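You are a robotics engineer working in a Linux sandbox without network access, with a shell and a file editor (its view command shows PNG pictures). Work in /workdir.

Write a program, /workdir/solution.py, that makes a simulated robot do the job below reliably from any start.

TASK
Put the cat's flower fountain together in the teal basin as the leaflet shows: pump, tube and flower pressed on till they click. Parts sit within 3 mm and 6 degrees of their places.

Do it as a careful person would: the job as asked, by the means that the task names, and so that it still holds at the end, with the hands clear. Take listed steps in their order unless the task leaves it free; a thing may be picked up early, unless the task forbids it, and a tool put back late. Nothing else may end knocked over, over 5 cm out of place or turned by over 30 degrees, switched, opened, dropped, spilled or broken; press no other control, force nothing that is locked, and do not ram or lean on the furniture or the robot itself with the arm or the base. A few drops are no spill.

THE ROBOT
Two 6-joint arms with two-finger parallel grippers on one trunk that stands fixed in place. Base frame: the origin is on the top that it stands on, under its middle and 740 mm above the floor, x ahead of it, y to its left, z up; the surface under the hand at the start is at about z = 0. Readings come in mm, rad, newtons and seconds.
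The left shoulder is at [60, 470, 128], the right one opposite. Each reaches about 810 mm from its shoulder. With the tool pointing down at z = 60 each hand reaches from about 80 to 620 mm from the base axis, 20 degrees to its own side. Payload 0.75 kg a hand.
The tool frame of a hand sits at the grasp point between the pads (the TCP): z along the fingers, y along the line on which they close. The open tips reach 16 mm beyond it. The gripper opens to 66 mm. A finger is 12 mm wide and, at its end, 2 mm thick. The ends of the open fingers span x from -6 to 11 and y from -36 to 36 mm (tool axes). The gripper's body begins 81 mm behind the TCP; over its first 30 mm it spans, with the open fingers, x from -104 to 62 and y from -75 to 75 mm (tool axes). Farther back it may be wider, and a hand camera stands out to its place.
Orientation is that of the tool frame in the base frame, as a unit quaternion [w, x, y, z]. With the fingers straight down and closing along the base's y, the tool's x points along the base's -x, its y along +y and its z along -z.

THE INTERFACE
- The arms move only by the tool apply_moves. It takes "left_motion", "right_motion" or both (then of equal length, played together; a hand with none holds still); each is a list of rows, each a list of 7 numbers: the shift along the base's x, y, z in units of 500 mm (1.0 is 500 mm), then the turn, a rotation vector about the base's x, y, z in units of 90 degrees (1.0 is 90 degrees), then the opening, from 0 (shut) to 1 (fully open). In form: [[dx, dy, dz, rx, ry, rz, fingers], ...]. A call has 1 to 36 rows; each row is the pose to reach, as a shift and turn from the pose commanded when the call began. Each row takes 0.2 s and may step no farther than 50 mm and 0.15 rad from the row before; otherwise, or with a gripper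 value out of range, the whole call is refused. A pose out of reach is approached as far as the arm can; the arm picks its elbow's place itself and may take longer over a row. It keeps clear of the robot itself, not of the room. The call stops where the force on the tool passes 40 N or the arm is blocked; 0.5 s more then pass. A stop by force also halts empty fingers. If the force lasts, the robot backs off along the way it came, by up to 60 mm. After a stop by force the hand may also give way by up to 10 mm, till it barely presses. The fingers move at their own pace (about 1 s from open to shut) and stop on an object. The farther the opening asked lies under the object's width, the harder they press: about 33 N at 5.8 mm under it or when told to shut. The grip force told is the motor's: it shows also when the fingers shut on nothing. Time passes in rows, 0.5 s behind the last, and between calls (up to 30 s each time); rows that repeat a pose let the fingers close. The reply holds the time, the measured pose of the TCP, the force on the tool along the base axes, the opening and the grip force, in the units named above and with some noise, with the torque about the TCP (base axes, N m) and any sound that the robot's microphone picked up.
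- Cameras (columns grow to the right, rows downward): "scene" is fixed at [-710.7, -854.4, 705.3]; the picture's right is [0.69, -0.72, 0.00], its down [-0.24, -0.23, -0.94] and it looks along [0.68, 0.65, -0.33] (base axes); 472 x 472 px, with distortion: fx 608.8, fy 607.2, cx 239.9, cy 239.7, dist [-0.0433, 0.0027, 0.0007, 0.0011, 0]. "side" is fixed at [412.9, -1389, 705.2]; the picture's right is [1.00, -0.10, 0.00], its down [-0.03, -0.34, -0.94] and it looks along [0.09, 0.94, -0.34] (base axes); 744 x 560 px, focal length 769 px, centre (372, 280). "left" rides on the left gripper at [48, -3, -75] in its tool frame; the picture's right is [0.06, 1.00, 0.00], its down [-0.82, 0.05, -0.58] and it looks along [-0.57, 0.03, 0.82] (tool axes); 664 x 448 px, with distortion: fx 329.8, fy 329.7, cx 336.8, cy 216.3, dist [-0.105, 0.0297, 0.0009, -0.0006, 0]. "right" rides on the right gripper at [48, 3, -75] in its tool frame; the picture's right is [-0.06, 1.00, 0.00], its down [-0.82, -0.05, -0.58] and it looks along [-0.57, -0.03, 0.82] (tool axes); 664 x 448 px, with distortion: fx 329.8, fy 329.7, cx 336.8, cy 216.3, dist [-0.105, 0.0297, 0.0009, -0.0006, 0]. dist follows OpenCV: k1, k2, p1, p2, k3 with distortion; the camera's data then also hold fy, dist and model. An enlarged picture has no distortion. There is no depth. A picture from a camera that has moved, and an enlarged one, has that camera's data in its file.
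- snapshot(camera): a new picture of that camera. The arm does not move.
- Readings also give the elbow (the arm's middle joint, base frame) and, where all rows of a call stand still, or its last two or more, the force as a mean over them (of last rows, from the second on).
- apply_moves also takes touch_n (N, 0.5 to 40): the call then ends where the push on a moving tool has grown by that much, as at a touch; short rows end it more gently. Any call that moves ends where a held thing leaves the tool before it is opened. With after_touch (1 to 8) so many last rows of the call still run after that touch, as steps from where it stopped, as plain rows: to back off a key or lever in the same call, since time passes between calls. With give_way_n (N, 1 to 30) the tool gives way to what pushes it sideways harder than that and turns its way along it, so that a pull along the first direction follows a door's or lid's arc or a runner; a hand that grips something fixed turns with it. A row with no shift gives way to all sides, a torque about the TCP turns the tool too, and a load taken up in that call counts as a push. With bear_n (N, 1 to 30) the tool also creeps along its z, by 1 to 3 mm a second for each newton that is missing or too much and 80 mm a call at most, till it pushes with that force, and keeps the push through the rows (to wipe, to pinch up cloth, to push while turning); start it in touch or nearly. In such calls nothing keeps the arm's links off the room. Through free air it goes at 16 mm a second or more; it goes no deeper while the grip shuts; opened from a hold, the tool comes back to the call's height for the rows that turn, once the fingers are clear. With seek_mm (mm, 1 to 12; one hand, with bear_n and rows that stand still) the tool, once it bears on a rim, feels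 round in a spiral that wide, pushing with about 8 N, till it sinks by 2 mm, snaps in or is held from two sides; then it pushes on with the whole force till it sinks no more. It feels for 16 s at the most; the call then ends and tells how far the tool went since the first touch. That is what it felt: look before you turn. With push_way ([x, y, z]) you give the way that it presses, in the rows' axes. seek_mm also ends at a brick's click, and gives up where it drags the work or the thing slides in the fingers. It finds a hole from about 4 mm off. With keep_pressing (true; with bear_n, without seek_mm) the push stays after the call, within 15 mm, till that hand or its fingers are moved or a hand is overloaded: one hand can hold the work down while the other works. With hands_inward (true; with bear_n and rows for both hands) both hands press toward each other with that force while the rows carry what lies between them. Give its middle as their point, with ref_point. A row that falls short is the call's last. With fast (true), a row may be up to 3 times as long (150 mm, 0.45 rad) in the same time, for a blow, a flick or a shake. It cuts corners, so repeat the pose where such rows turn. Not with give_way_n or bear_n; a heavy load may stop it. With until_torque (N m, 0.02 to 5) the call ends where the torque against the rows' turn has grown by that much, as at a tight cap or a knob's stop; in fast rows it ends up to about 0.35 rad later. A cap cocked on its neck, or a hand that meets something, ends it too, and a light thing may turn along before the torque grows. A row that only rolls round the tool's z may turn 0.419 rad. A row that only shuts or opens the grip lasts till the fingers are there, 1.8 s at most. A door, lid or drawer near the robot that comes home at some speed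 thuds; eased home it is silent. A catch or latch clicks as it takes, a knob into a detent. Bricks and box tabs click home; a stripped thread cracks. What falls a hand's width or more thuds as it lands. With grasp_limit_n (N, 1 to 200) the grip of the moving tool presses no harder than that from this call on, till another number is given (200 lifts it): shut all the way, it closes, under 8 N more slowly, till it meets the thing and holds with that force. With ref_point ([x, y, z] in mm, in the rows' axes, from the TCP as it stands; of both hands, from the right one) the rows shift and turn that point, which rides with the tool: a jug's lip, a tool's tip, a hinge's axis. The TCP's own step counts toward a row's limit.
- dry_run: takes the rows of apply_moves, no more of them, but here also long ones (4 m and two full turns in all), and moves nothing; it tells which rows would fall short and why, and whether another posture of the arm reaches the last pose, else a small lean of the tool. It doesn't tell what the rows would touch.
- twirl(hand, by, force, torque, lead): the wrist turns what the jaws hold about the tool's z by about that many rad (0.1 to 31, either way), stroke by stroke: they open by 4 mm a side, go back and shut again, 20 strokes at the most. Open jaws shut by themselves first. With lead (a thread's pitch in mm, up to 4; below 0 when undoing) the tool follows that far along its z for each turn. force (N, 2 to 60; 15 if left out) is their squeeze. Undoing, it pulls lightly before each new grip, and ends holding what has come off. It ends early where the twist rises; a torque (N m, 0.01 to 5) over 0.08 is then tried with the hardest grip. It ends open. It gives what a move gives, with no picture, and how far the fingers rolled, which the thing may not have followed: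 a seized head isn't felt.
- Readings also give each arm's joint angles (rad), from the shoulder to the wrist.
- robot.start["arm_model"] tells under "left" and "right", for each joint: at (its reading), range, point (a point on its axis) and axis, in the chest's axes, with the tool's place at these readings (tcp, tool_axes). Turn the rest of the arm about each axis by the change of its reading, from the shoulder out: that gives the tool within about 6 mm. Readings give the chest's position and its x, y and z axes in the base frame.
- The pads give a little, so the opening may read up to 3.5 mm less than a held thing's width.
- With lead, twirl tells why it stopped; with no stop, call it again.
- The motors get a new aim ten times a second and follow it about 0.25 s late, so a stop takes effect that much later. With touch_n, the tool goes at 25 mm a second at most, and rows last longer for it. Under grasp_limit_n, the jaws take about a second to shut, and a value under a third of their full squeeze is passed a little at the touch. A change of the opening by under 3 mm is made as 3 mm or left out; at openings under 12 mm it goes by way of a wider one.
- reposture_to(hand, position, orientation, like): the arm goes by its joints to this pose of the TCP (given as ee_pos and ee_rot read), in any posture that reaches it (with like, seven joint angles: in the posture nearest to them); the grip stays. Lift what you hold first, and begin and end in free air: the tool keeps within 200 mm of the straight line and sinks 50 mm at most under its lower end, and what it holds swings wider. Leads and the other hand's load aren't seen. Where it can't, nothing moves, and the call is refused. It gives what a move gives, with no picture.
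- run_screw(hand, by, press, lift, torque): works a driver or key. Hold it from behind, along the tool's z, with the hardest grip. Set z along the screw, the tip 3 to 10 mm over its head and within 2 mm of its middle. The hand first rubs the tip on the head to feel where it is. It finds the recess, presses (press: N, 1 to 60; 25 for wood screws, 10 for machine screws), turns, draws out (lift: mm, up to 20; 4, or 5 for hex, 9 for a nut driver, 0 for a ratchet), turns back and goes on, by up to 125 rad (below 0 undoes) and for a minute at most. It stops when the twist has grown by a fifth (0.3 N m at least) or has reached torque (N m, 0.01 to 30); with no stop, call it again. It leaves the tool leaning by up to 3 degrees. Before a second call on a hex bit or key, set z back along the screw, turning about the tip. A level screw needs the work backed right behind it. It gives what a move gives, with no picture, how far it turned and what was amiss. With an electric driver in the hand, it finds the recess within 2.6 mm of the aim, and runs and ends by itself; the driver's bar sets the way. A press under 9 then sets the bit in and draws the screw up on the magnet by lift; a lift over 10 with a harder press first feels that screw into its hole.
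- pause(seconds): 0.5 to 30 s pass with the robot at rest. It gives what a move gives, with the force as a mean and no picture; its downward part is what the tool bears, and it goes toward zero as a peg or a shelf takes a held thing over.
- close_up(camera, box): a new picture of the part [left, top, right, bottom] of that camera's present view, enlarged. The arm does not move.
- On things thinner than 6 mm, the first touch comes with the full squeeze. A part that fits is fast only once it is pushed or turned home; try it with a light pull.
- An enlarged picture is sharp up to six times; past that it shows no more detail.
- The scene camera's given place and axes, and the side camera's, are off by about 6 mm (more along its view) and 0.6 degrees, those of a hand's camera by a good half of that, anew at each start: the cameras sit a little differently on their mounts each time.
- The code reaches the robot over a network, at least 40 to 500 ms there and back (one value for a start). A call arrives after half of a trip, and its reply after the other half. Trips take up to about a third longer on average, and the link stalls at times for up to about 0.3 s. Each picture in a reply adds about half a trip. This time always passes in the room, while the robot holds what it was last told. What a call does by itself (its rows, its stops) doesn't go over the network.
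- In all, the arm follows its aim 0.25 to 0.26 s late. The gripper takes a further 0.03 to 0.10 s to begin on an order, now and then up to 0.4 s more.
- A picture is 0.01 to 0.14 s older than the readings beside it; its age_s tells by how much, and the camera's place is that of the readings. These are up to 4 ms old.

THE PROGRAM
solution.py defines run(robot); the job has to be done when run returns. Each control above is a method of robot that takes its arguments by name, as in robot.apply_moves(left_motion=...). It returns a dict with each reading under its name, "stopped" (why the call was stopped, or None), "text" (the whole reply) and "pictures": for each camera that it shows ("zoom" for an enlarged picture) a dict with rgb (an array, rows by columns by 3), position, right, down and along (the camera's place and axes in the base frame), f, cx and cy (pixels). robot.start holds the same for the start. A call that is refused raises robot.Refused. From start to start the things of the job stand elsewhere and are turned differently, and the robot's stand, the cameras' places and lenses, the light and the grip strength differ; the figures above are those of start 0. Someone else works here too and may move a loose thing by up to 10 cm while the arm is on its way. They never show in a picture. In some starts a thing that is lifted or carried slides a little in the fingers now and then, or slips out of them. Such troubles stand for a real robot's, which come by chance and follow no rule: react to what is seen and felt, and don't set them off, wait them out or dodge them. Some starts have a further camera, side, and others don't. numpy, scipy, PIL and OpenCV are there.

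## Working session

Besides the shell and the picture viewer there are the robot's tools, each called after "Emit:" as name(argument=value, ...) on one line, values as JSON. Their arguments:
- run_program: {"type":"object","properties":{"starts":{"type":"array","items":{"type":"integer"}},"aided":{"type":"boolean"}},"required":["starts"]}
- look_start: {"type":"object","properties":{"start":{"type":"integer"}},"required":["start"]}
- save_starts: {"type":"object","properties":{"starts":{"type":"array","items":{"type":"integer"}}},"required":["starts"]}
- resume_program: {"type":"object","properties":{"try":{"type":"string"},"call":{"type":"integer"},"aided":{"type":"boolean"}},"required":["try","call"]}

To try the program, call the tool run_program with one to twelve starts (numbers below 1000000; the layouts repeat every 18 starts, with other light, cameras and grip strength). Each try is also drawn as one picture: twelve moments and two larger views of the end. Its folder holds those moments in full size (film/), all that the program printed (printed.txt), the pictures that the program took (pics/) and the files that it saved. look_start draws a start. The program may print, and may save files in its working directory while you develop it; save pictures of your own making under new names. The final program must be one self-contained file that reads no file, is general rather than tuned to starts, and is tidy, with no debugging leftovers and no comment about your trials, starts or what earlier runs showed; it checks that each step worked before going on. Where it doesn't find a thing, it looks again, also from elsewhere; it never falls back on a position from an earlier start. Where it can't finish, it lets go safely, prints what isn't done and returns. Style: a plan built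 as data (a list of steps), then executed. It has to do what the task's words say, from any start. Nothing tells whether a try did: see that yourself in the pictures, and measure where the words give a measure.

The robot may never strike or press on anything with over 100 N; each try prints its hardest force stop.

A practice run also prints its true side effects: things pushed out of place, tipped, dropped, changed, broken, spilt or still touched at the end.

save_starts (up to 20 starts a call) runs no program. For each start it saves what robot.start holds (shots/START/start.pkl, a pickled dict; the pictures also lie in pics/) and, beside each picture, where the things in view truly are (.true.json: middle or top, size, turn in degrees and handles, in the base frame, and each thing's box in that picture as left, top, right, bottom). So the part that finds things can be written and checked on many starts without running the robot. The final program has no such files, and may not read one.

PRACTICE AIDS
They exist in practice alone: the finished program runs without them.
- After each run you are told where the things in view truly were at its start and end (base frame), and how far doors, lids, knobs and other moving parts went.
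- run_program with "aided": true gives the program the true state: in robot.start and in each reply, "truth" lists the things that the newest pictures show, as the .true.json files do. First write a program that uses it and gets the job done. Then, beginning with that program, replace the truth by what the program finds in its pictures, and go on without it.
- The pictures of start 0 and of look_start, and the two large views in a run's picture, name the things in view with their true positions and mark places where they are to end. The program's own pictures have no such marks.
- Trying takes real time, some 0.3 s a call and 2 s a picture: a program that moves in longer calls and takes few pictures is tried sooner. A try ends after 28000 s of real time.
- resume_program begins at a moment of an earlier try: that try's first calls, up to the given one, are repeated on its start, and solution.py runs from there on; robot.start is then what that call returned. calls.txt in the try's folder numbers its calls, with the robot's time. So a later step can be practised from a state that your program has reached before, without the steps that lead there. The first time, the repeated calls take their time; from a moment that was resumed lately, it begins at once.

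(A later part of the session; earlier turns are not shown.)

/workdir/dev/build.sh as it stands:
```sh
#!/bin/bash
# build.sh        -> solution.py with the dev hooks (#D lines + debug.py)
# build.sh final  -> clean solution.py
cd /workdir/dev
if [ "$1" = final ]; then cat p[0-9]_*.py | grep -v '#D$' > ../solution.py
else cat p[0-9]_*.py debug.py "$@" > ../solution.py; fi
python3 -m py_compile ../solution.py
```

```bash
cd /workdir/dev; ./build.sh final; wc -l p?_*.py; cat p0_head.py p1_shapes.py p2_view.py
```

```text
   64 p0_head.py
  169 p1_shapes.py
  196 p2_view.py
  221 p3_arm.py
  106 p4_search.py
  622 p5_job.py
 1378 total
"""Assemble the cat's flower fountain with two arms, guided by the hand cameras."""
from collections import namedtuple

import cv2
import numpy as np
from scipy.spatial.transform import Rotation

X, Y, Z = np.eye(3)
DOWN = np.diag([-1.0, 1.0, -1.0])   # tool axes with the fingers straight down


# ---------------------------------------------------------------- geometry

def unit(v):
    return v / np.linalg.norm(v, axis=-1, keepdims=True)


def turn(rotvec):
    return Rotation.from_rotvec(rotvec).as_matrix()


def rotvec(matrix):
    return Rotation.from_matrix(matrix).as_rotvec()


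def swing(a, b):
    """The shortest turn that takes direction a to direction b."""
    axis = np.cross(a, b)
    return turn(axis / max(np.linalg.norm(axis), 1e-12) * angle(a, b))


def angle(a, b):
    return np.arctan2(np.linalg.norm(np.cross(a, b)), a @ b)


def across(v, axis):
    """The part of v at right angles to the axis."""
    return v - (v @ axis) * axis


class Pose(namedtuple("Pose", "p R")):
    """A place in mm and a set of axes (the columns of R)."""

    def at(self, points):
        return np.asarray(points, float) @ self.R.T + self.p

    def local(self, points):
        return (np.asarray(points, float) - self.p) @ self.R

    def __mul__(self, other):
        return Pose(self.at(other.p), self.R @ other.R)

    def inv(self):
        return Pose(-self.p @ self.R, self.R.T)

    def shifted(self, by):
        return Pose(self.p + by, self.R)

    @property
    def axis(self):
        return self.R[:, 2]


ORIGIN = Pose(np.zeros(3), np.eye(3))

# ---------------------------------------------------------------- the parts' shapes

def circle(radius, z, x=0.0, y=0.0, lobes=0.0):
    """Points round a level circle; with lobes, round eight petals that deep."""
    a = np.linspace(0, 2 * np.pi, int(20 * radius) + 1)
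    r = radius - lobes * (1 - np.abs(np.cos(4 * a)))
    return np.c_[x + r * np.cos(a), y + r * np.sin(a), np.full(len(a), z)]


def line(a, b):
    return np.linspace(a, b, int(3 * np.linalg.norm(np.subtract(a, b))) + 2)


class Shape:
    """A turned part and the edges that show on it.

    section: its outline as (radius, height); circles: its edges round the axis, as rows of
    close points; walls: (radius, bottom, top) of its cylinders; marks: its other edges;
    repeat: how often these look the same in a full turn.
    """

    def __init__(self, section, circles, walls, marks=(), repeat=0):
        self.section = np.array(section, float)
        self.curves, self.walls, self.repeat = [*circles, *marks], walls, repeat
        self.plain = Shape(section, circles, walls) if marks else self
        self.radius, self.height = self.section.max(axis=0)
        rim = np.vstack([line(a, b) for a, b in zip(section, section[1:])])
        self.skyline = np.array([(r, rim[np.abs(rim[:, 0] - r) < 1, 1].max())
                                 for r in np.linspace(rim[:, 0].min(), self.radius, 40)])

    def edges(self, eye, gap):
        """Points on the edges seen from the eye (own axes) and their tangents."""
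        points, tangents = [np.zeros((0, 3))], [np.zeros((0, 3))]
        for curve in self.curves:
            stride = int(np.clip(gap * 3, 1, max(len(curve) // 6, 1)))
            pick = np.arange(stride // 2, len(curve) - 1, stride)
            points.append(curve[pick])
            tangents.append(unit(curve[pick + 1] - curve[np.maximum(pick - 1, 0)]))
        for r, z0, z1 in self.walls:
            away = np.hypot(eye[0], eye[1])
            n = max(2, int((z1 - z0) / gap * away / np.linalg.norm(eye))) if away > 1.2 * r else 0
            z = z0 + (np.arange(n) + 0.5) * (z1 - z0) / max(n, 1)
            for side in (-1, 1):
                a = np.arctan2(eye[1], eye[0]) + side * np.arccos(min(1, r / max(away, 1e-6)))
                points.append(np.c_[np.full(n, r * np.cos(a)), np.full(n, r * np.sin(a)), z])
                tangents.append(np.tile(Z, (n, 1)))
        points, tangents = np.vstack(points), np.vstack(tangents)
        free = ~self.hides(points, eye, 2.5)
        return points[free], tangents[free]

    def hides(self, points, eye, skin=0.5):
        """Whether the part stands between each point and the eye (own axes)."""
        ray = eye - points
        reach = np.linalg.norm(ray, axis=1)
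        ray = ray / reach[:, None]
        dd = ray[:, 0] ** 2 + ray[:, 1] ** 2
        pd = points[:, 0] * ray[:, 0] + points[:, 1] * ray[:, 1]
        pp = points[:, 0] ** 2 + points[:, 1] ** 2
        hit = np.zeros(len(points), bool)
        with np.errstate(divide="ignore", invalid="ignore"):
            for (r0, z0), (r1, z1) in zip(self.section, self.section[1:]):
                if z0 == z1:
                    t = (z0 - points[:, 2]) / ray[:, 2]
                    rr = pp + 2 * pd * t + dd * t * t
                    hit |= (t > 0.2 * skin) & (t < reach) & ((rr - r0 * r0) * (rr - r1 * r1) <= 0)
                    continue
                slope = (r1 - r0) / (z1 - z0)
                u, v = r0 + slope * (points[:, 2] - z0), slope * ray[:, 2]
                a, b, c = dd - v * v, pd - u * v, pp - u * u
                root = np.sqrt(b * b - a * c)
                for t in ((-b - root) / a, (-b + root) / a):
                    z = points[:, 2] + t * ray[:, 2]
                    hit |= (t > 0.2 * skin) & (t < reach) & ((z - z0) * (z - z1) <= 0)
        return hit

    def gap(self, points):
        """How near the points (own axes) come to the part as they are lowered from above."""
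        beside = np.hypot(points[:, 0], points[:, 1])[:, None] - self.skyline[:, 0]
        return np.hypot(beside, np.maximum(points[:, 2:] - self.skyline[:, 1], 0)).min()


class Squashed:
    """A soft part as it looks when it is pressed to a share of its width along its own y."""

    def __init__(self, shape, share):
        self.shape, self.scale = shape, np.array([1, share, 1])

    def edges(self, eye, gap):
        return [part * self.scale for part in self.shape.edges(eye / self.scale, gap)]

    def hides(self, points, eye):
        return self.shape.hides(points / self.scale, eye / self.scale)


RING = 43.0   # how far the dish's two pod rings lie from its middle
SHAPES = {
    "basin": Shape(
        [(0, 0), (79.75, 0), (79.75, 60.5), (78.25, 62), (75.25, 62), (73.75, 60.5), (73.75, 8), (22.6, 8),
         (22.6, 15), (20.7, 15), (19.5, 13.8), (19.5, 8), (0, 8)],
        [circle(79.7, 1.2), circle(79.75, 60.5), circle(78.25, 62), circle(75.25, 62), circle(73.75, 60.5),
         circle(73.75, 8), circle(22.6, 15), circle(20.7, 15), circle(19.5, 13.8), circle(19.5, 8)],
        [(79.75, 0, 60.5)]),
    "pump": Shape(
        [(0, 0), (18.2, 0), (19, 0.8), (19, 28.5), (17.5, 30), (5, 30), (5, 42.5), (3.5, 44), (0, 44)],
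        [circle(19, 0.8), circle(19, 28.5), circle(17.5, 30), circle(5, 42.5), circle(3.5, 44)],
        [(19, 0.8, 28.5), (5, 30, 42.5)]),
    "collar": Shape(
        [(21.2, 0), (28, 0), (28, 21.5), (27.5, 22), (21.2, 22), (19.7, 20.5), (19.7, 1.2), (21.2, 0)],
        [circle(28, 0.4), circle(27.8, 21.8), circle(21.2, 22), circle(19.7, 20.5), circle(19.7, 1.2)],
        [(28, 0, 21.5)]),
    "tube": Shape(
        [(5.4, 0), (7.5, 0), (8.5, 1), (8.5, 67), (7.5, 68), (6.4, 68), (5.4, 67), (5.4, 0)],
        [circle(8.5, 1), circle(8.5, 67), circle(7.5, 68), circle(6.4, 68), circle(5.4, 67)],
        [(8.5, 1, 67)]),
    "dish": Shape(
        [(9.2, 0), (72, 0), (72, 16.4), (79.8, 16.4), (79.8, 18.8), (69.1, 18.8), (69.1, 3.3), (14, 3.3),
         (14, 20.1), (9.2, 20.1), (9.2, 0)],
        [circle(79.8, 18.8), circle(79.8, 16.4), circle(69.1, 18.8), circle(69.1, 3.3), circle(72, 0.6),
         circle(14, 3.3), circle(14, 20.1), circle(9.2, 20.1)],
        [(14, 3.3, 20.1), (72, 0.6, 16.4)],
        [circle(r, z, x) for x in (-RING, RING) for r, z in ((20.65, 6.4), (23.25, 7.3))], repeat=2),
    "ring": Shape([(20.65, 0), (23.25, 0), (23.25, 4), (21.6, 4), (20.65, 3.1), (20.65, 0)], [], []),
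    "pod": Shape(
        [(0, 0), (19, 0), (20, 1), (20, 13), (19, 14), (0, 14)],
        [circle(20, 1), circle(20.1, 4), circle(20.1, 10), circle(20, 13), circle(19, 14)],
        [(20, 1, 13)]),
    "disc": Shape(
        [(9.2, 0), (79.8, 0), (79.8, 3.4), (78.6, 3.4), (78.6, 6), (15, 6), (15, 26), (9.2, 26), (9.2, 0)],
        [circle(79.8, 0.05), circle(79.8, 3.4), circle(78.6, 6), circle(15, 6), circle(15, 26), circle(9.2, 26)],
        [(15, 6, 26)],
        [circle(2.55, 6.1, 61.95 * np.cos(a), 61.95 * np.sin(a)) for a in np.arange(24) * np.pi / 12], repeat=24),
    "flower": Shape(
        [(8.7, 0), (13, 0), (13, 15.7), (25, 15.7), (23, 17.8), (11, 17.8), (11, 27.8), (7, 32), (0, 32)],
        [circle(11, 17.8), circle(11, 27.8), circle(7.05, 32)],
        [(11, 17.8, 27.8)],
        [circle(29.3, 15.8, lobes=6.3), circle(28.3, 17.9, lobes=6.05)], repeat=8),
}

TIP = np.array([2.5, 0.0, 16.0])   # the middle between the fingertips, in tool axes


class Fingers:
    """The two fingers as the hand's own camera sees them, at a given opening."""

    def __init__(self, width):
        outer, top, under = np.array([(7.4, 1.9, 16), (7.4, 0, 16), (-2.5, 0, 16)])
        back, belly = np.array([(0.198, 0.443, -1), (-0.359, 0.101, -1)])
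        lines = [line(outer + back, outer + 36 * back), line(top - X, under + X),
                 line(under + 2 * belly, under + 40 * belly)]
        knuckle, root = outer + 40 * back, under + 75 * belly
        corners = [under, top, outer, knuckle, knuckle + (3, 20, 0), knuckle + (3, 90, 0), root + 110 * Y, root]
        border = np.vstack([np.linspace(a, b, 12) for a, b in zip(corners, corners[1:] + corners[:1])])
        sides = [np.array([1, side, 1]) for side in (-1, 1)]
        self.curves = [(c + Y * width / 2) * side for side in sides for c in lines]
        self.borders = [(border + Y * width / 2) * side for side in sides]

    def edges(self, eye, gap):
        picks = [c[::2] for c in self.curves]
        return np.vstack(picks), np.vstack([np.tile(unit(c[1] - c[0]), (len(c), 1)) for c in picks])

    def cover(self, view, tool):
        """Mark the part of the picture that the fingers fill."""
        margin = int(4 + 2.0 * view.scale(tool.p))
        for border in self.borders:
            polygon = [np.clip(view.project(tool.at(border)), -20000, 20000).astype(np.int32)]
            cv2.fillPoly(view.covered, polygon, 1)
            cv2.polylines(view.covered, polygon, True, 1, margin)


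# ---------------------------------------------------------------- pictures and edge fitting

def camera_pose(pic):
    axes = np.array([pic["right"], pic["down"], pic["along"]], float).T
    return Pose(np.array(pic["position"], float), Rotation.from_matrix(axes).as_matrix())


class View:
    """A picture with its camera, and the things known to block its sight."""

    def __init__(self, pic, camera=None):
        self.camera = camera or camera_pose(pic)
        self.rgb = np.asarray(pic["rgb"])[:, :, :3]
        self.size = np.array(self.rgb.shape[1::-1])
        self.f = np.array([pic["f"], pic.get("fy") or pic["f"]], float)
        self.centre = np.array([pic["cx"], pic["cy"]], float) - 0.5
        dist = pic.get("dist")
        self.dist = np.zeros(4) if dist is None else np.array(dist, float)[:4]
        self.tone = np.log(self.rgb.astype(np.float32) + 25) * 100
        self.covered = np.zeros(self.rgb.shape[:2], np.uint8)
        self.blockers = []
        self.maps = {}

    def project(self, points):
        v = self.camera.local(points)
        depth = np.maximum(v[..., 2], 1e-3)
        x, y = v[..., 0] / depth, v[..., 1] / depth
        k1, k2, p1, p2 = self.dist
        rr = np.minimum(x * x + y * y, 4)
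        gain = 1 + k1 * rr + k2 * rr * rr
        u = x * gain + 2 * p1 * x * y + p2 * (rr + 2 * x * x)
        w = y * gain + p1 * (rr + 2 * y * y) + 2 * p2 * x * y
        return np.stack([u, w], axis=-1) * self.f + self.centre

    def ray(self, pixels):
        matrix = np.array([[self.f[0], 0, self.centre[0]], [0, self.f[1], self.centre[1]], [0, 0, 1]])
        xy = cv2.undistortPoints(np.array(pixels, float).reshape(-1, 1, 2), matrix, self.dist)[:, 0]
        return unit(np.c_[xy, np.ones(len(xy))] @ self.camera.R.T)

    def scale(self, point):
        """Pixels per mm at a point."""
        return self.f[0] / max(self.camera.local(point)[2], 30.0)

    def shows(self, pixels):
        inside = ((pixels > 3) & (pixels < self.size - 4)).all(axis=-1)
        return inside & (self.read(self.covered, pixels) == 0)

    def read(self, image, pixels):
        index = np.clip(np.rint(pixels), 0, self.size - 1).astype(int)
        return image[index[..., 1], index[..., 0]]

    def blocked(self, points):
        hidden = np.zeros(len(points), bool)
        for shape, pose in self.blockers:
            hidden |= shape.hides(pose.local(points), pose.local(self.camera.p))
        return hidden

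    def outline(self, shape, pose, gap=4.0, anywhere=False):
        """The shape's edge points in sight: own points, pixels and normals."""
        gap = max(gap / self.scale(pose.p), 0.5)
        own, tangents = shape.edges(pose.local(self.camera.p), gap)
        points = pose.at(own)
        pixels = self.project(points)
        along = self.project(pose.at(own + 0.05 * tangents)) - pixels
        normals = np.c_[along[:, 1], -along[:, 0]] / (np.linalg.norm(along, axis=1)[:, None] + 1e-12)
        keep = (anywhere | self.shows(pixels)) & ~self.blocked(points)
        return own[keep], pixels[keep], normals[keep]

    def contrast(self, pixels, normals, reach):
        """Edge strength along each normal, in half-pixel steps out to either side."""
        steps = np.arange(-2 * reach - 6, 2 * reach + 7) / 2
        side = np.c_[-normals[:, 1], normals[:, 0]]
        total = 0
        for k in (-2, -1, 0, 1, 2):
            grid = (pixels + k * side)[:, None] + steps[None, :, None] * normals[:, None]
            total = total + cv2.remap(self.tone, grid.astype(np.float32), None, cv2.INTER_LINEAR,
                                      borderMode=cv2.BORDER_REPLICATE) / 5
        slope = cv2.sepFilter2D(total, -1, SLOPE, np.ones(1, np.float32))
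        return steps[5:-5], np.sqrt((slope[:, 5:-5] ** 2).mean(axis=2))

    def nearest_edges(self, pixels, normals, spread):
        """For each point the offset of the likeliest edge along its normal, and its clearness."""
        steps, strength = self.contrast(pixels, normals, int(np.ceil(2.5 * spread)))
        left, mid, right = strength[:, :-2], strength[:, 1:-1], strength[:, 2:]
        clear = np.where((mid >= left) & (mid > right), mid ** 2 / (mid ** 2 + FAINT ** 2), 0)
        best = np.argmax(clear * np.exp(-0.5 * (steps[1:-1] / spread) ** 2), axis=1)
        rows = np.arange(len(best))
        a, b, c = left[rows, best], mid[rows, best], right[rows, best]
        fine = np.clip(0.5 * (a - c) / np.minimum(a - 2 * b + c, -1e-6), -0.5, 0.5)
        return steps[1:-1][best] + 0.5 * fine, clear[rows, best]


_taps = np.arange(-5, 6) / 2
SLOPE = (_taps * np.exp(-0.5 * (_taps / 0.7) ** 2)).astype(np.float32)
SLOPE /= SLOPE @ _taps.astype(np.float32)
FAINT = 3.0   # the edge strength that counts half

Fit = namedtuple("Fit", "pose score seen")


def refine(view, shape, pose, loose, prior=None, spread=1.5):
    """Fit a shape's edges to the picture.

    loose: how far the prior pose may be off, along and about its own axes (mm, degrees).
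    """
    prior = prior or pose
    frame = np.kron(np.eye(2), prior.R.T) / np.r_[loose[:3], np.radians(loose[3:])][:, None]
    scale = view.scale(pose.p)
    for span in np.r_[np.geomspace(spread, 0.3, 5), 0.3]:
        own, pixels, normals = view.outline(shape, pose)
        if len(own) < 6:
            return Fit(pose, 0.0, 0.0)
        width = max(span * scale, 0.9)
        offset, clear = view.nearest_edges(pixels, normals, width)
        arm = own @ pose.R.T
        grad = np.stack([((view.project(arm + pose.p + 0.01 * e) - pixels) * normals).sum(1) / 0.01
                         for e in np.eye(3)], axis=1)
        rows = np.c_[grad, np.cross(arm, grad)]
        noise = max(0.35, 0.1 * scale) * np.sqrt(max(len(own), 30) / 30)
        back = np.r_[prior.p - pose.p, rotvec(prior.R @ pose.R.T)]
        step = np.zeros(6)
        for _ in range(4):
            weight = clear / (noise * (1 + ((offset - rows @ step) / (0.8 * width)) ** 2)) ** 2
            info = rows.T @ (rows * weight[:, None]) + frame.T @ frame
            step = np.linalg.solve(info, rows.T @ (weight * offset) + frame.T @ frame @ back)
        pose = Pose(pose.p + step[:3], turn(step[3:]) @ pose.R)
    agree = clear * np.exp(-0.5 * (offset / max(0.9, 0.35 * scale)) ** 2)
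    return Fit(pose, agree.mean(), len(own) * max(4 / scale, 0.5))


def edge_maps(view, slack):
    """For eight directions: how clear an edge lies within slack pixels of each pixel."""
    if slack not in view.maps:
        smooth = cv2.GaussianBlur(view.tone, (0, 0), 0.9)
        gx, gy = (cv2.Sobel(smooth, -1, i, 1 - i, scale=1 / 8) for i in (1, 0))
        xx, xy, yy = (gx * gx).mean(2), (gx * gy).mean(2), (gy * gy).mean(2)
        disc = cv2.getStructuringElement(cv2.MORPH_ELLIPSE, (2 * slack + 1,) * 2)
        maps = []
        for a in np.arange(8) * np.pi / 4:
            power = np.maximum((xx - yy) * np.cos(a) + 2 * xy * np.sin(a) - 0.6 * (xx + yy), 0) * 2.5
            clear = (power / (power + (1.5 * FAINT) ** 2)).astype(np.float32)
            maps.append(cv2.GaussianBlur(cv2.dilate(clear, disc), (0, 0), 0.5 + 0.5 * slack))
        view.maps[slack] = np.stack(maps)
    return view.maps[slack]


def template(view, shape, pose):
    """Up to 150 edge points (own axes) with their directions in the picture, in eighths."""
    own, _, normals = view.outline(shape, pose, gap=4.0, anywhere=True)
    pick = np.unique(np.linspace(0, len(own) - 1, min(len(own), 150)).astype(int))
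    return own[pick], np.rint(np.arctan2(normals[pick, 1], normals[pick, 0]) * 8 / np.pi).astype(int) % 8


def match(view, points, ways, slack):
    """For each row of points, how well the picture's edges agree with them."""
    pixels = view.project(points)
    index = np.clip(np.rint(pixels), 0, view.size - 1).astype(int)
    shown = view.shows(pixels)
    agree = edge_maps(view, slack)[ways, index[..., 1], index[..., 0]]
    return (agree * shown).sum(-1) / (shown.sum(-1) + 0.15 * len(ways) + 1)


def locate(view, shape, guess, loose):
    """Search ever more finely about the guess, then fit from the best few poses found."""
    own, ways = template(view, shape, guess)
    if view.shows(view.project(guess.at(own))).sum() < 6:
        return Fit(guess, 0.0, 0.0)
    spread = np.r_[loose[:3], np.radians(loose[3:])]

    def points(trials):
        spins = turn(trials[:, 3:] * spread[3:])
        return guess.at(own @ spins.transpose(0, 2, 1) + trials[:, None, :3] * spread[:3])

    drift = (view.project(points(0.01 * np.eye(6))) - view.project(guess.at(own))).reshape(6, -1) / 0.01
    sway, modes = np.linalg.eigh(drift @ drift.T / len(own))
    coarse = 2.0
    while np.prod(np.sqrt(1 + 4 * sway / coarse ** 2)) > 1000:
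        coarse *= 1.15
    dice = np.random.default_rng(0)
    best = np.zeros((1, 6))
    for grain in [None, *np.geomspace(coarse, 1.2, 4)]:
        steps = dice.normal(size=(1000 if grain else 2500, 6))
        if grain:
            steps = 0.7 * (steps / np.sqrt(1 + sway / grain ** 2)) @ modes.T
        trials = np.vstack([best, best[np.arange(len(steps)) % len(best)] + steps])
        slack = int(np.clip(round(0.6 * (grain or coarse)), 1, 8))
        score = match(view, points(trials), ways, slack) - 0.004 * (trials ** 2).sum(1)
        best = []
        while len(best) < 12 and np.isfinite(score).any():
            best.append(trials[np.argmax(score)])
            score[((trials - best[-1]) @ modes) ** 2 @ sway < (grain or coarse) ** 2] = -np.inf
        best = np.array(best)
    fits = [refine(view, shape, guess * Pose(trial[:3], turn(trial[3:])), loose, guess,
                   max(0.6, 2.5 / view.scale(guess.p))) for trial in best[:3] * spread]
    return max(fits, key=lambda fit: fit.score - 0.004 * np.sum((guess.local(fit.pose.p) / loose[:3]) ** 2))
```

```bash
cd /workdir/dev; cat p3_arm.py p4_search.py
```

```text
# ---------------------------------------------------------------- one arm

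JOINTS = [0, 1, 3, 4, 5, 6]   # the entries of the joint readings that are real joints
STIFFNESS = np.array([250.0, 250.0, 300.0, 65.0, 65.0, 65.0])   # of the joints, N m per rad
RUN_UP = np.array([0.02, 0.04, 0.035])   # a turn of the first three joints that takes up their slack
WIDEST = 66.0


def heading(v):
    return np.arctan2(v[1], v[0])


def facing(yaw, lean=0.0):
    """Tool axes with the camera looking along the yaw and the fingers leaning that way."""
    return turn(Z * yaw) @ turn(-Y * np.radians(lean)) @ DOWN


def between(a, b, stride):
    """Poses from a (left out) to b, in steps of at most stride mm."""
    spin = rotvec(b.R @ a.R.T)
    count = int(max(np.linalg.norm(b.p - a.p) / stride, np.linalg.norm(spin) / 0.12)) + 1
    return [Pose(a.p + (b.p - a.p) * k / count, turn(spin * k / count) @ a.R) for k in range(1, count + 1)]


class Link:
    """The robot, with its newest readings and whether a click has been heard."""

    def __init__(self, robot):
        self.robot, self.start = robot, robot.start
        self.readings = dict(robot.start)
        self.clicked = False

    def call(self, control, **arguments):
        reply = getattr(self.robot, control)(**arguments)
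        self.clicked |= any(sound in str(reply.get("heard")) for sound in ("snap", "click"))
        if control == "apply_moves":
            self.readings = reply
        return reply


class Arm:
    """An arm with its hand and camera.

    Its poses are the tool's places as read, with the axes set true by what the camera saw.
    """

    def __init__(self, link, side):
        self.link, self.side = link, side
        self.model = link.start["arm_model"][side]
        self.shoulder = np.add(self.model["point"][1], link.start["chest position"])
        self.skew = np.eye(3)   # the turn from the read axes to the true ones, in the arm's plane
        self.aim = self.read()
        self.opening = WIDEST
        self.tint = np.zeros(2)   # the hues that the board has in this camera
        self.mount = self.listed_mount = self.aim.inv() * camera_pose(link.start["pictures"][side])
        self.mount_score = 0.5
        self.calibrate(link.start["pictures"][side])

    def calibrate(self, pic):
        """Find where the camera truly sits from how it sees the fingers, unless that is well known."""
        if self.mount_score < 0.8:
            loose = np.array([3, 2.5, 3.5, 0.2, 0.2, 0.2])
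            fit = locate(View(pic, self.listed_mount), Fingers(self.width), ORIGIN, loose)
            say("mount", fit.score, fit.pose.p)  #D
            if fit.score > self.mount_score:
                self.mount, self.mount_score = fit.pose.inv() * self.listed_mount, fit.score

    def reading(self, name):
        return np.array(self.link.readings[f"{self.side}_{name}"], float)

    def read(self):
        w, x, y, z = self.reading("ee_rot")
        return Pose(self.reading("ee_pos"), Rotation.from_quat([x, y, z, w]).as_matrix())

    def plane(self, point):
        """Axes that point away from the shoulder, across the arm and up."""
        return turn(Z * heading(point - self.shoulder))

    def true(self, pose):
        plane = self.plane(pose.p)
        return Pose(pose.p, plane @ self.skew @ plane.T @ pose.R)

    def raw(self, pose):
        plane = self.plane(pose.p)
        return Pose(pose.p, plane @ self.skew.T @ plane.T @ pose.R)

    def correct(self, by):
        """Turn the axes that are taken for true."""
        plane = self.plane(self.tool.p)
        self.skew = plane.T @ by @ plane @ self.skew

    @property
    def tool(self):
        return self.true(self.read())

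    @property
    def width(self):
        return float(self.reading("width"))

    def stretch(self, pose):
        """The distance from the shoulder to the wrist with the tool at that pose."""
        wrist = np.linalg.norm(np.subtract(self.model["tcp"], self.model["point"][5]))
        return np.linalg.norm(pose.at(-wrist * Z) - self.shoulder)

    def jacobian(self):
        """The tool's shift (mm) and turn for each joint's turn, as the arm stands."""
        link, joints = Pose(np.zeros(3), np.eye(3)), []
        for i in JOINTS:
            point, axis = np.array(self.model["point"][i]), unit(np.array(self.model["axis"][i]))
            joints.append((link.at(point), link.R @ axis))
            spin = turn(axis * (self.reading("joint angles")[i] - self.model["at"][i]))
            link = link * Pose(point - spin @ point, spin)
        tcp = link.at(self.model["tcp"])
        return np.array([np.r_[np.cross(axis, tcp - point), axis] for point, axis in joints]).T

    def play(self, poses, **options):
        """Command a row for each pose (read axes). Returns why the arm stopped, or None."""
        for first in range(0, len(poses), 36):
            batch = poses[first:first + 36]
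            rows = [np.r_[(pose.p - self.aim.p) / 500, rotvec(pose.R @ self.aim.R.T) * 2 / np.pi,
                          self.opening / WIDEST].tolist() for pose in batch]
            stopped = self.link.call("apply_moves", **{self.side + "_motion": rows}, **options)["stopped"]
            if stopped:
                self.aim = self.read()
                return stopped
            self.aim = batch[-1]
        return None

    def move(self, *goals, stride=30.0, **options):
        """Go through the goals in straight lines."""
        poses = [self.aim]
        for goal in goals:
            poses += between(poses[-1], self.raw(goal), stride)
        return self.play(poses[1:], **options)

    def settle(self, goal, within=0.8, tries=4):
        """Come to rest at the goal.

        The joints stick, so each try takes the same run-up from above and makes up for the last miss.
        """
        goal = self.raw(goal)
        start = goal.shifted(-np.linalg.solve(np.linalg.inv(self.jacobian())[:3, :3], RUN_UP))
        for gain in [1.0] + [0.7] * (tries - 1):
            if self.play(between(self.aim, start, 25) + [start] + between(start, goal, 7)):
                return False
            rest = self.read()
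            askew = np.degrees(np.linalg.norm(rotvec(rest.R @ goal.R.T))) > 0.8
            self.aim = Pose(goal.p + gain * (rest.p - goal.p), rest.R if askew else goal.R)
            miss = rest.p - goal.p
            if np.hypot(*miss[:2]) < within and abs(miss[2]) < 2 * within and not askew:
                return True
        return False

    def grip(self, opening):
        """Send the fingers to an opening and wait till they are at rest."""
        self.opening = float(np.clip(opening, 0, WIDEST))
        for _ in range(3):
            if not self.play([self.aim] * 6):
                break

    def view(self, pic):
        """The picture with its camera set true and the fingers marked."""
        tool = self.true(camera_pose(pic) * self.listed_mount.inv())
        view = View(pic, tool * self.mount)
        view.tool, view.tint = tool, self.tint
        Fingers(self.width).cover(view, tool)
        return view

    def look(self):
        pic = self.link.call("snapshot", camera=self.side)["pictures"][self.side]
        if self.opening == WIDEST:
            self.calibrate(pic)
        return self.view(pic)

    def zoom(self, view, *things):
        """An enlarged picture of things that the view shows, given as (shape, pose)."""
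        pixels = view.project(np.vstack([pose.at(circle(shape.radius + 8, z))
                                         for shape, pose in things for z in (-4, shape.height + 4)]))
        low, high = np.maximum(pixels.min(axis=0), 0), np.minimum(pixels.max(axis=0), view.size)
        half = np.clip(((high - low) / view.size).max(), 1 / 6, 1) * view.size / 2
        middle = np.clip((low + high) / 2, half, view.size - half)
        box = np.rint(np.r_[middle - half, middle + half]).astype(int).tolist()
        close = self.view(self.link.call("close_up", camera=self.side, box=box)["pictures"]["zoom"])
        close.blockers = view.blockers
        return close

    def level(self, view, pose):
        """Take the pose's axis for upright, in the view too. Returns the pose as it then lies."""
        before = view.tool
        self.correct(swing(pose.axis, Z))
        view.tool = Pose(before.p, swing(pose.axis, Z) @ before.R)
        view.camera = view.tool * self.mount
        return view.tool * before.inv() * pose

    def give(self):
        """How the hand yields to each newton that pushes it up: its shift and its turn."""
        jacobian = self.jacobian()
        return jacobian @ (jacobian[2] / 1000 / STIFFNESS)

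    def shift(self, by, **options):
        return self.move(self.true(self.aim).shifted(by), **options)

    def press(self, most):
        """Press straight down, ever harder, till a click is heard, the hand sinks or the force is reached.

        The aim is led the way the hand would yield, so that the hand itself stays as it is.
        """
        base, give, height = self.aim, self.give(), self.tool.p[2]

        def pushing(force):
            return Pose(base.p - give[:3] * force, turn(-give[3:] * force) @ base.R)

        for force in range(4, most + 1, 4):
            if self.play([pushing(force - 2), pushing(force)]):
                return
            say("press", force, "sunk %.1f" % (height - self.tool.p[2]), self.reading("contact_force"))  #D
            if self.link.clicked or height - self.tool.p[2] > 7:
                break
        self.play([pushing(force / 2), base])


# ---------------------------------------------------------------- finding things

class Stack:
    """Parts put together, as one shape in the basin's axes."""

    def __init__(self, parts):
        self.parts = [(SHAPES[kind], pose) for kind, pose in parts]
        self.radius = SHAPES["basin"].radius
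        self.height = max(pose.p[2] + shape.height for shape, pose in self.parts)

    def edges(self, eye, gap):
        found = []
        for i, (shape, pose) in enumerate(self.parts):
            own, tangents = shape.edges(pose.local(eye), gap)
            free = ~self.hides(pose.at(own), eye, 2.5, but=i)
            found.append((pose.at(own)[free], tangents[free] @ pose.R.T))
        return [np.concatenate(column) for column in zip(*found)]

    def hides(self, points, eye, skin=0.5, but=None):
        hit = np.zeros(len(points), bool)
        for i, (shape, pose) in enumerate(self.parts):
            if i != but:
                hit |= shape.hides(pose.local(points), pose.local(eye), skin)
        return hit


# Where a part shows its colour, as (radius, height), then that colour and its scatter. Hues are
# counted from the camera's tint and brightness from the picture's median.
COLOURS = {
    "basin": ([(77, 62), (60, 50)], (0.4, 0.07, -0.2), (0.26, 0.14, 0.9)),
    "pump": ([(12, 30), (16, 20)], (0.03, 0.1, -0.8), (0.09, 0.1, 0.6)),
    "collar": ([(24.5, 22)], (0.5, 0.52, -0.45), (0.3, 0.32, 0.75)),
    "tube": ([(4, 52), (4, 34), (4, 16)], (0.37, -0.56, -0.75), (0.26, 0.35, 0.9)),
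    "dish": ([(74.5, 18.3), (58, 8)], (0.03, 0.09, 0.28), (0.08, 0.08, 0.4)),
    "pod": ([(8, 14), (16, 14)], (0.02, 0.1, -0.78), (0.09, 0.1, 0.55)),
    "disc": ([(40, 6), (74, 6)], (0.03, 0.09, 0.05), (0.08, 0.08, 0.5)),
    "flower": ([(3, 32), (7, 30)], (-0.02, -0.48, 0.12), (0.14, 0.32, 0.45)),
}


def colours(view):
    """Green over red, blue over green and brightness, as logarithms: for each pixel, and their medians."""
    if "colours" not in view.maps:
        red, green, blue = cv2.GaussianBlur(view.tone, (0, 0), 1.0).transpose(2, 0, 1) / 100
        seen = np.dstack([green - red, blue - green, (red + green + blue) / 3])
        view.maps["colours"] = seen, np.median(seen[view.covered == 0], axis=0)
    return view.maps["colours"]


def colour_share(view, kind, feet, rings=None):
    """For parts standing at these feet: how much of their rings in sight has their colour."""
    own_rings, colour, scatter = COLOURS[kind]
    if kind not in view.maps:
        seen, median = colours(view)
        view.maps[kind] = np.exp(-0.5 * (((seen - np.r_[view.tint, median[2]] - colour) / scatter) ** 4).sum(axis=2))
    a = np.arange(12) * np.pi / 6
    spots = np.vstack([np.c_[r * np.cos(a), r * np.sin(a), np.full(12, z)] for r, z in rings or own_rings])
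    pixels = view.project(feet[:, None] + spots)
    shown = view.shows(pixels)
    return (view.read(view.maps[kind], pixels) * shown).sum(1) / np.maximum(shown.sum(1), 0.5 * len(spots))


def find_turn(view, shape, fit, loose):
    """Turn a part that is fitted by its round edges till its marks agree as well."""
    if not shape.repeat:
        return fit
    poses = [fit.pose * Pose(np.zeros(3), turn(Z * a))
             for a in np.linspace(-np.pi, np.pi, 120 // shape.repeat + 6) / shape.repeat]
    scores = []
    for pose in poses:
        own, ways = template(view, shape, pose)
        scores.append(match(view, pose.at(own), ways, 2))
    return refine(view, shape, poses[np.argmax(scores)], np.r_[loose[:5], 3])


def spot(view, kind, floor, allowed, lean):
    """The likeliest places of a part that stands on that floor within some degrees of lean, as (trust, fit)."""
    shape = SHAPES[kind]
    step = 2 + shape.radius / 10
    x, y = np.meshgrid(np.arange(40, 560, step), np.arange(-520, 520, step))
    feet = np.c_[x.ravel(), y.ravel(), np.full(x.size, floor)]
    feet = feet[allowed(feet) & (np.linalg.norm(feet - view.camera.p, axis=1) < 520)]
    feet = feet[(np.abs(view.project(feet) - view.size / 2) < 0.55 * view.size).all(axis=1)]
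    if not len(feet):
        return []
    around = colour_share(view, kind, feet, [(shape.radius + 16, shape.height / 2)])
    share = colour_share(view, kind, feet) * (1 - 0.8 * around)
    loose = np.array([2 * step, 2 * step, 6, lean, lean, 0.1])
    found = []
    while len(found) < 3 and share.max() > 0.25:
        near = np.linalg.norm(feet - feet[np.argmax(share)], axis=1) < shape.radius + 8
        foot = np.average(feet[near], axis=0, weights=share[near] ** 8)
        share[near] = 0
        fit = find_turn(view, shape, locate(view, shape.plain, Pose(foot, np.eye(3)), loose), loose)
        found.append((trust(view, kind, fit), fit))
    return found


def trust(view, kind, fit):
    """How sure it is, from 0 to 1, that the fit has met that part."""
    shape = SHAPES[kind]
    in_sight = len(view.outline(shape, fit.pose)[0]) / max(len(view.outline(shape, fit.pose, anywhere=True)[0]), 1)
    colour = colour_share(view, kind, fit.pose.p[None])[0]
    return fit.score * min(1, 0.25 + 1.5 * colour) * min(1, in_sight / 0.6)
```

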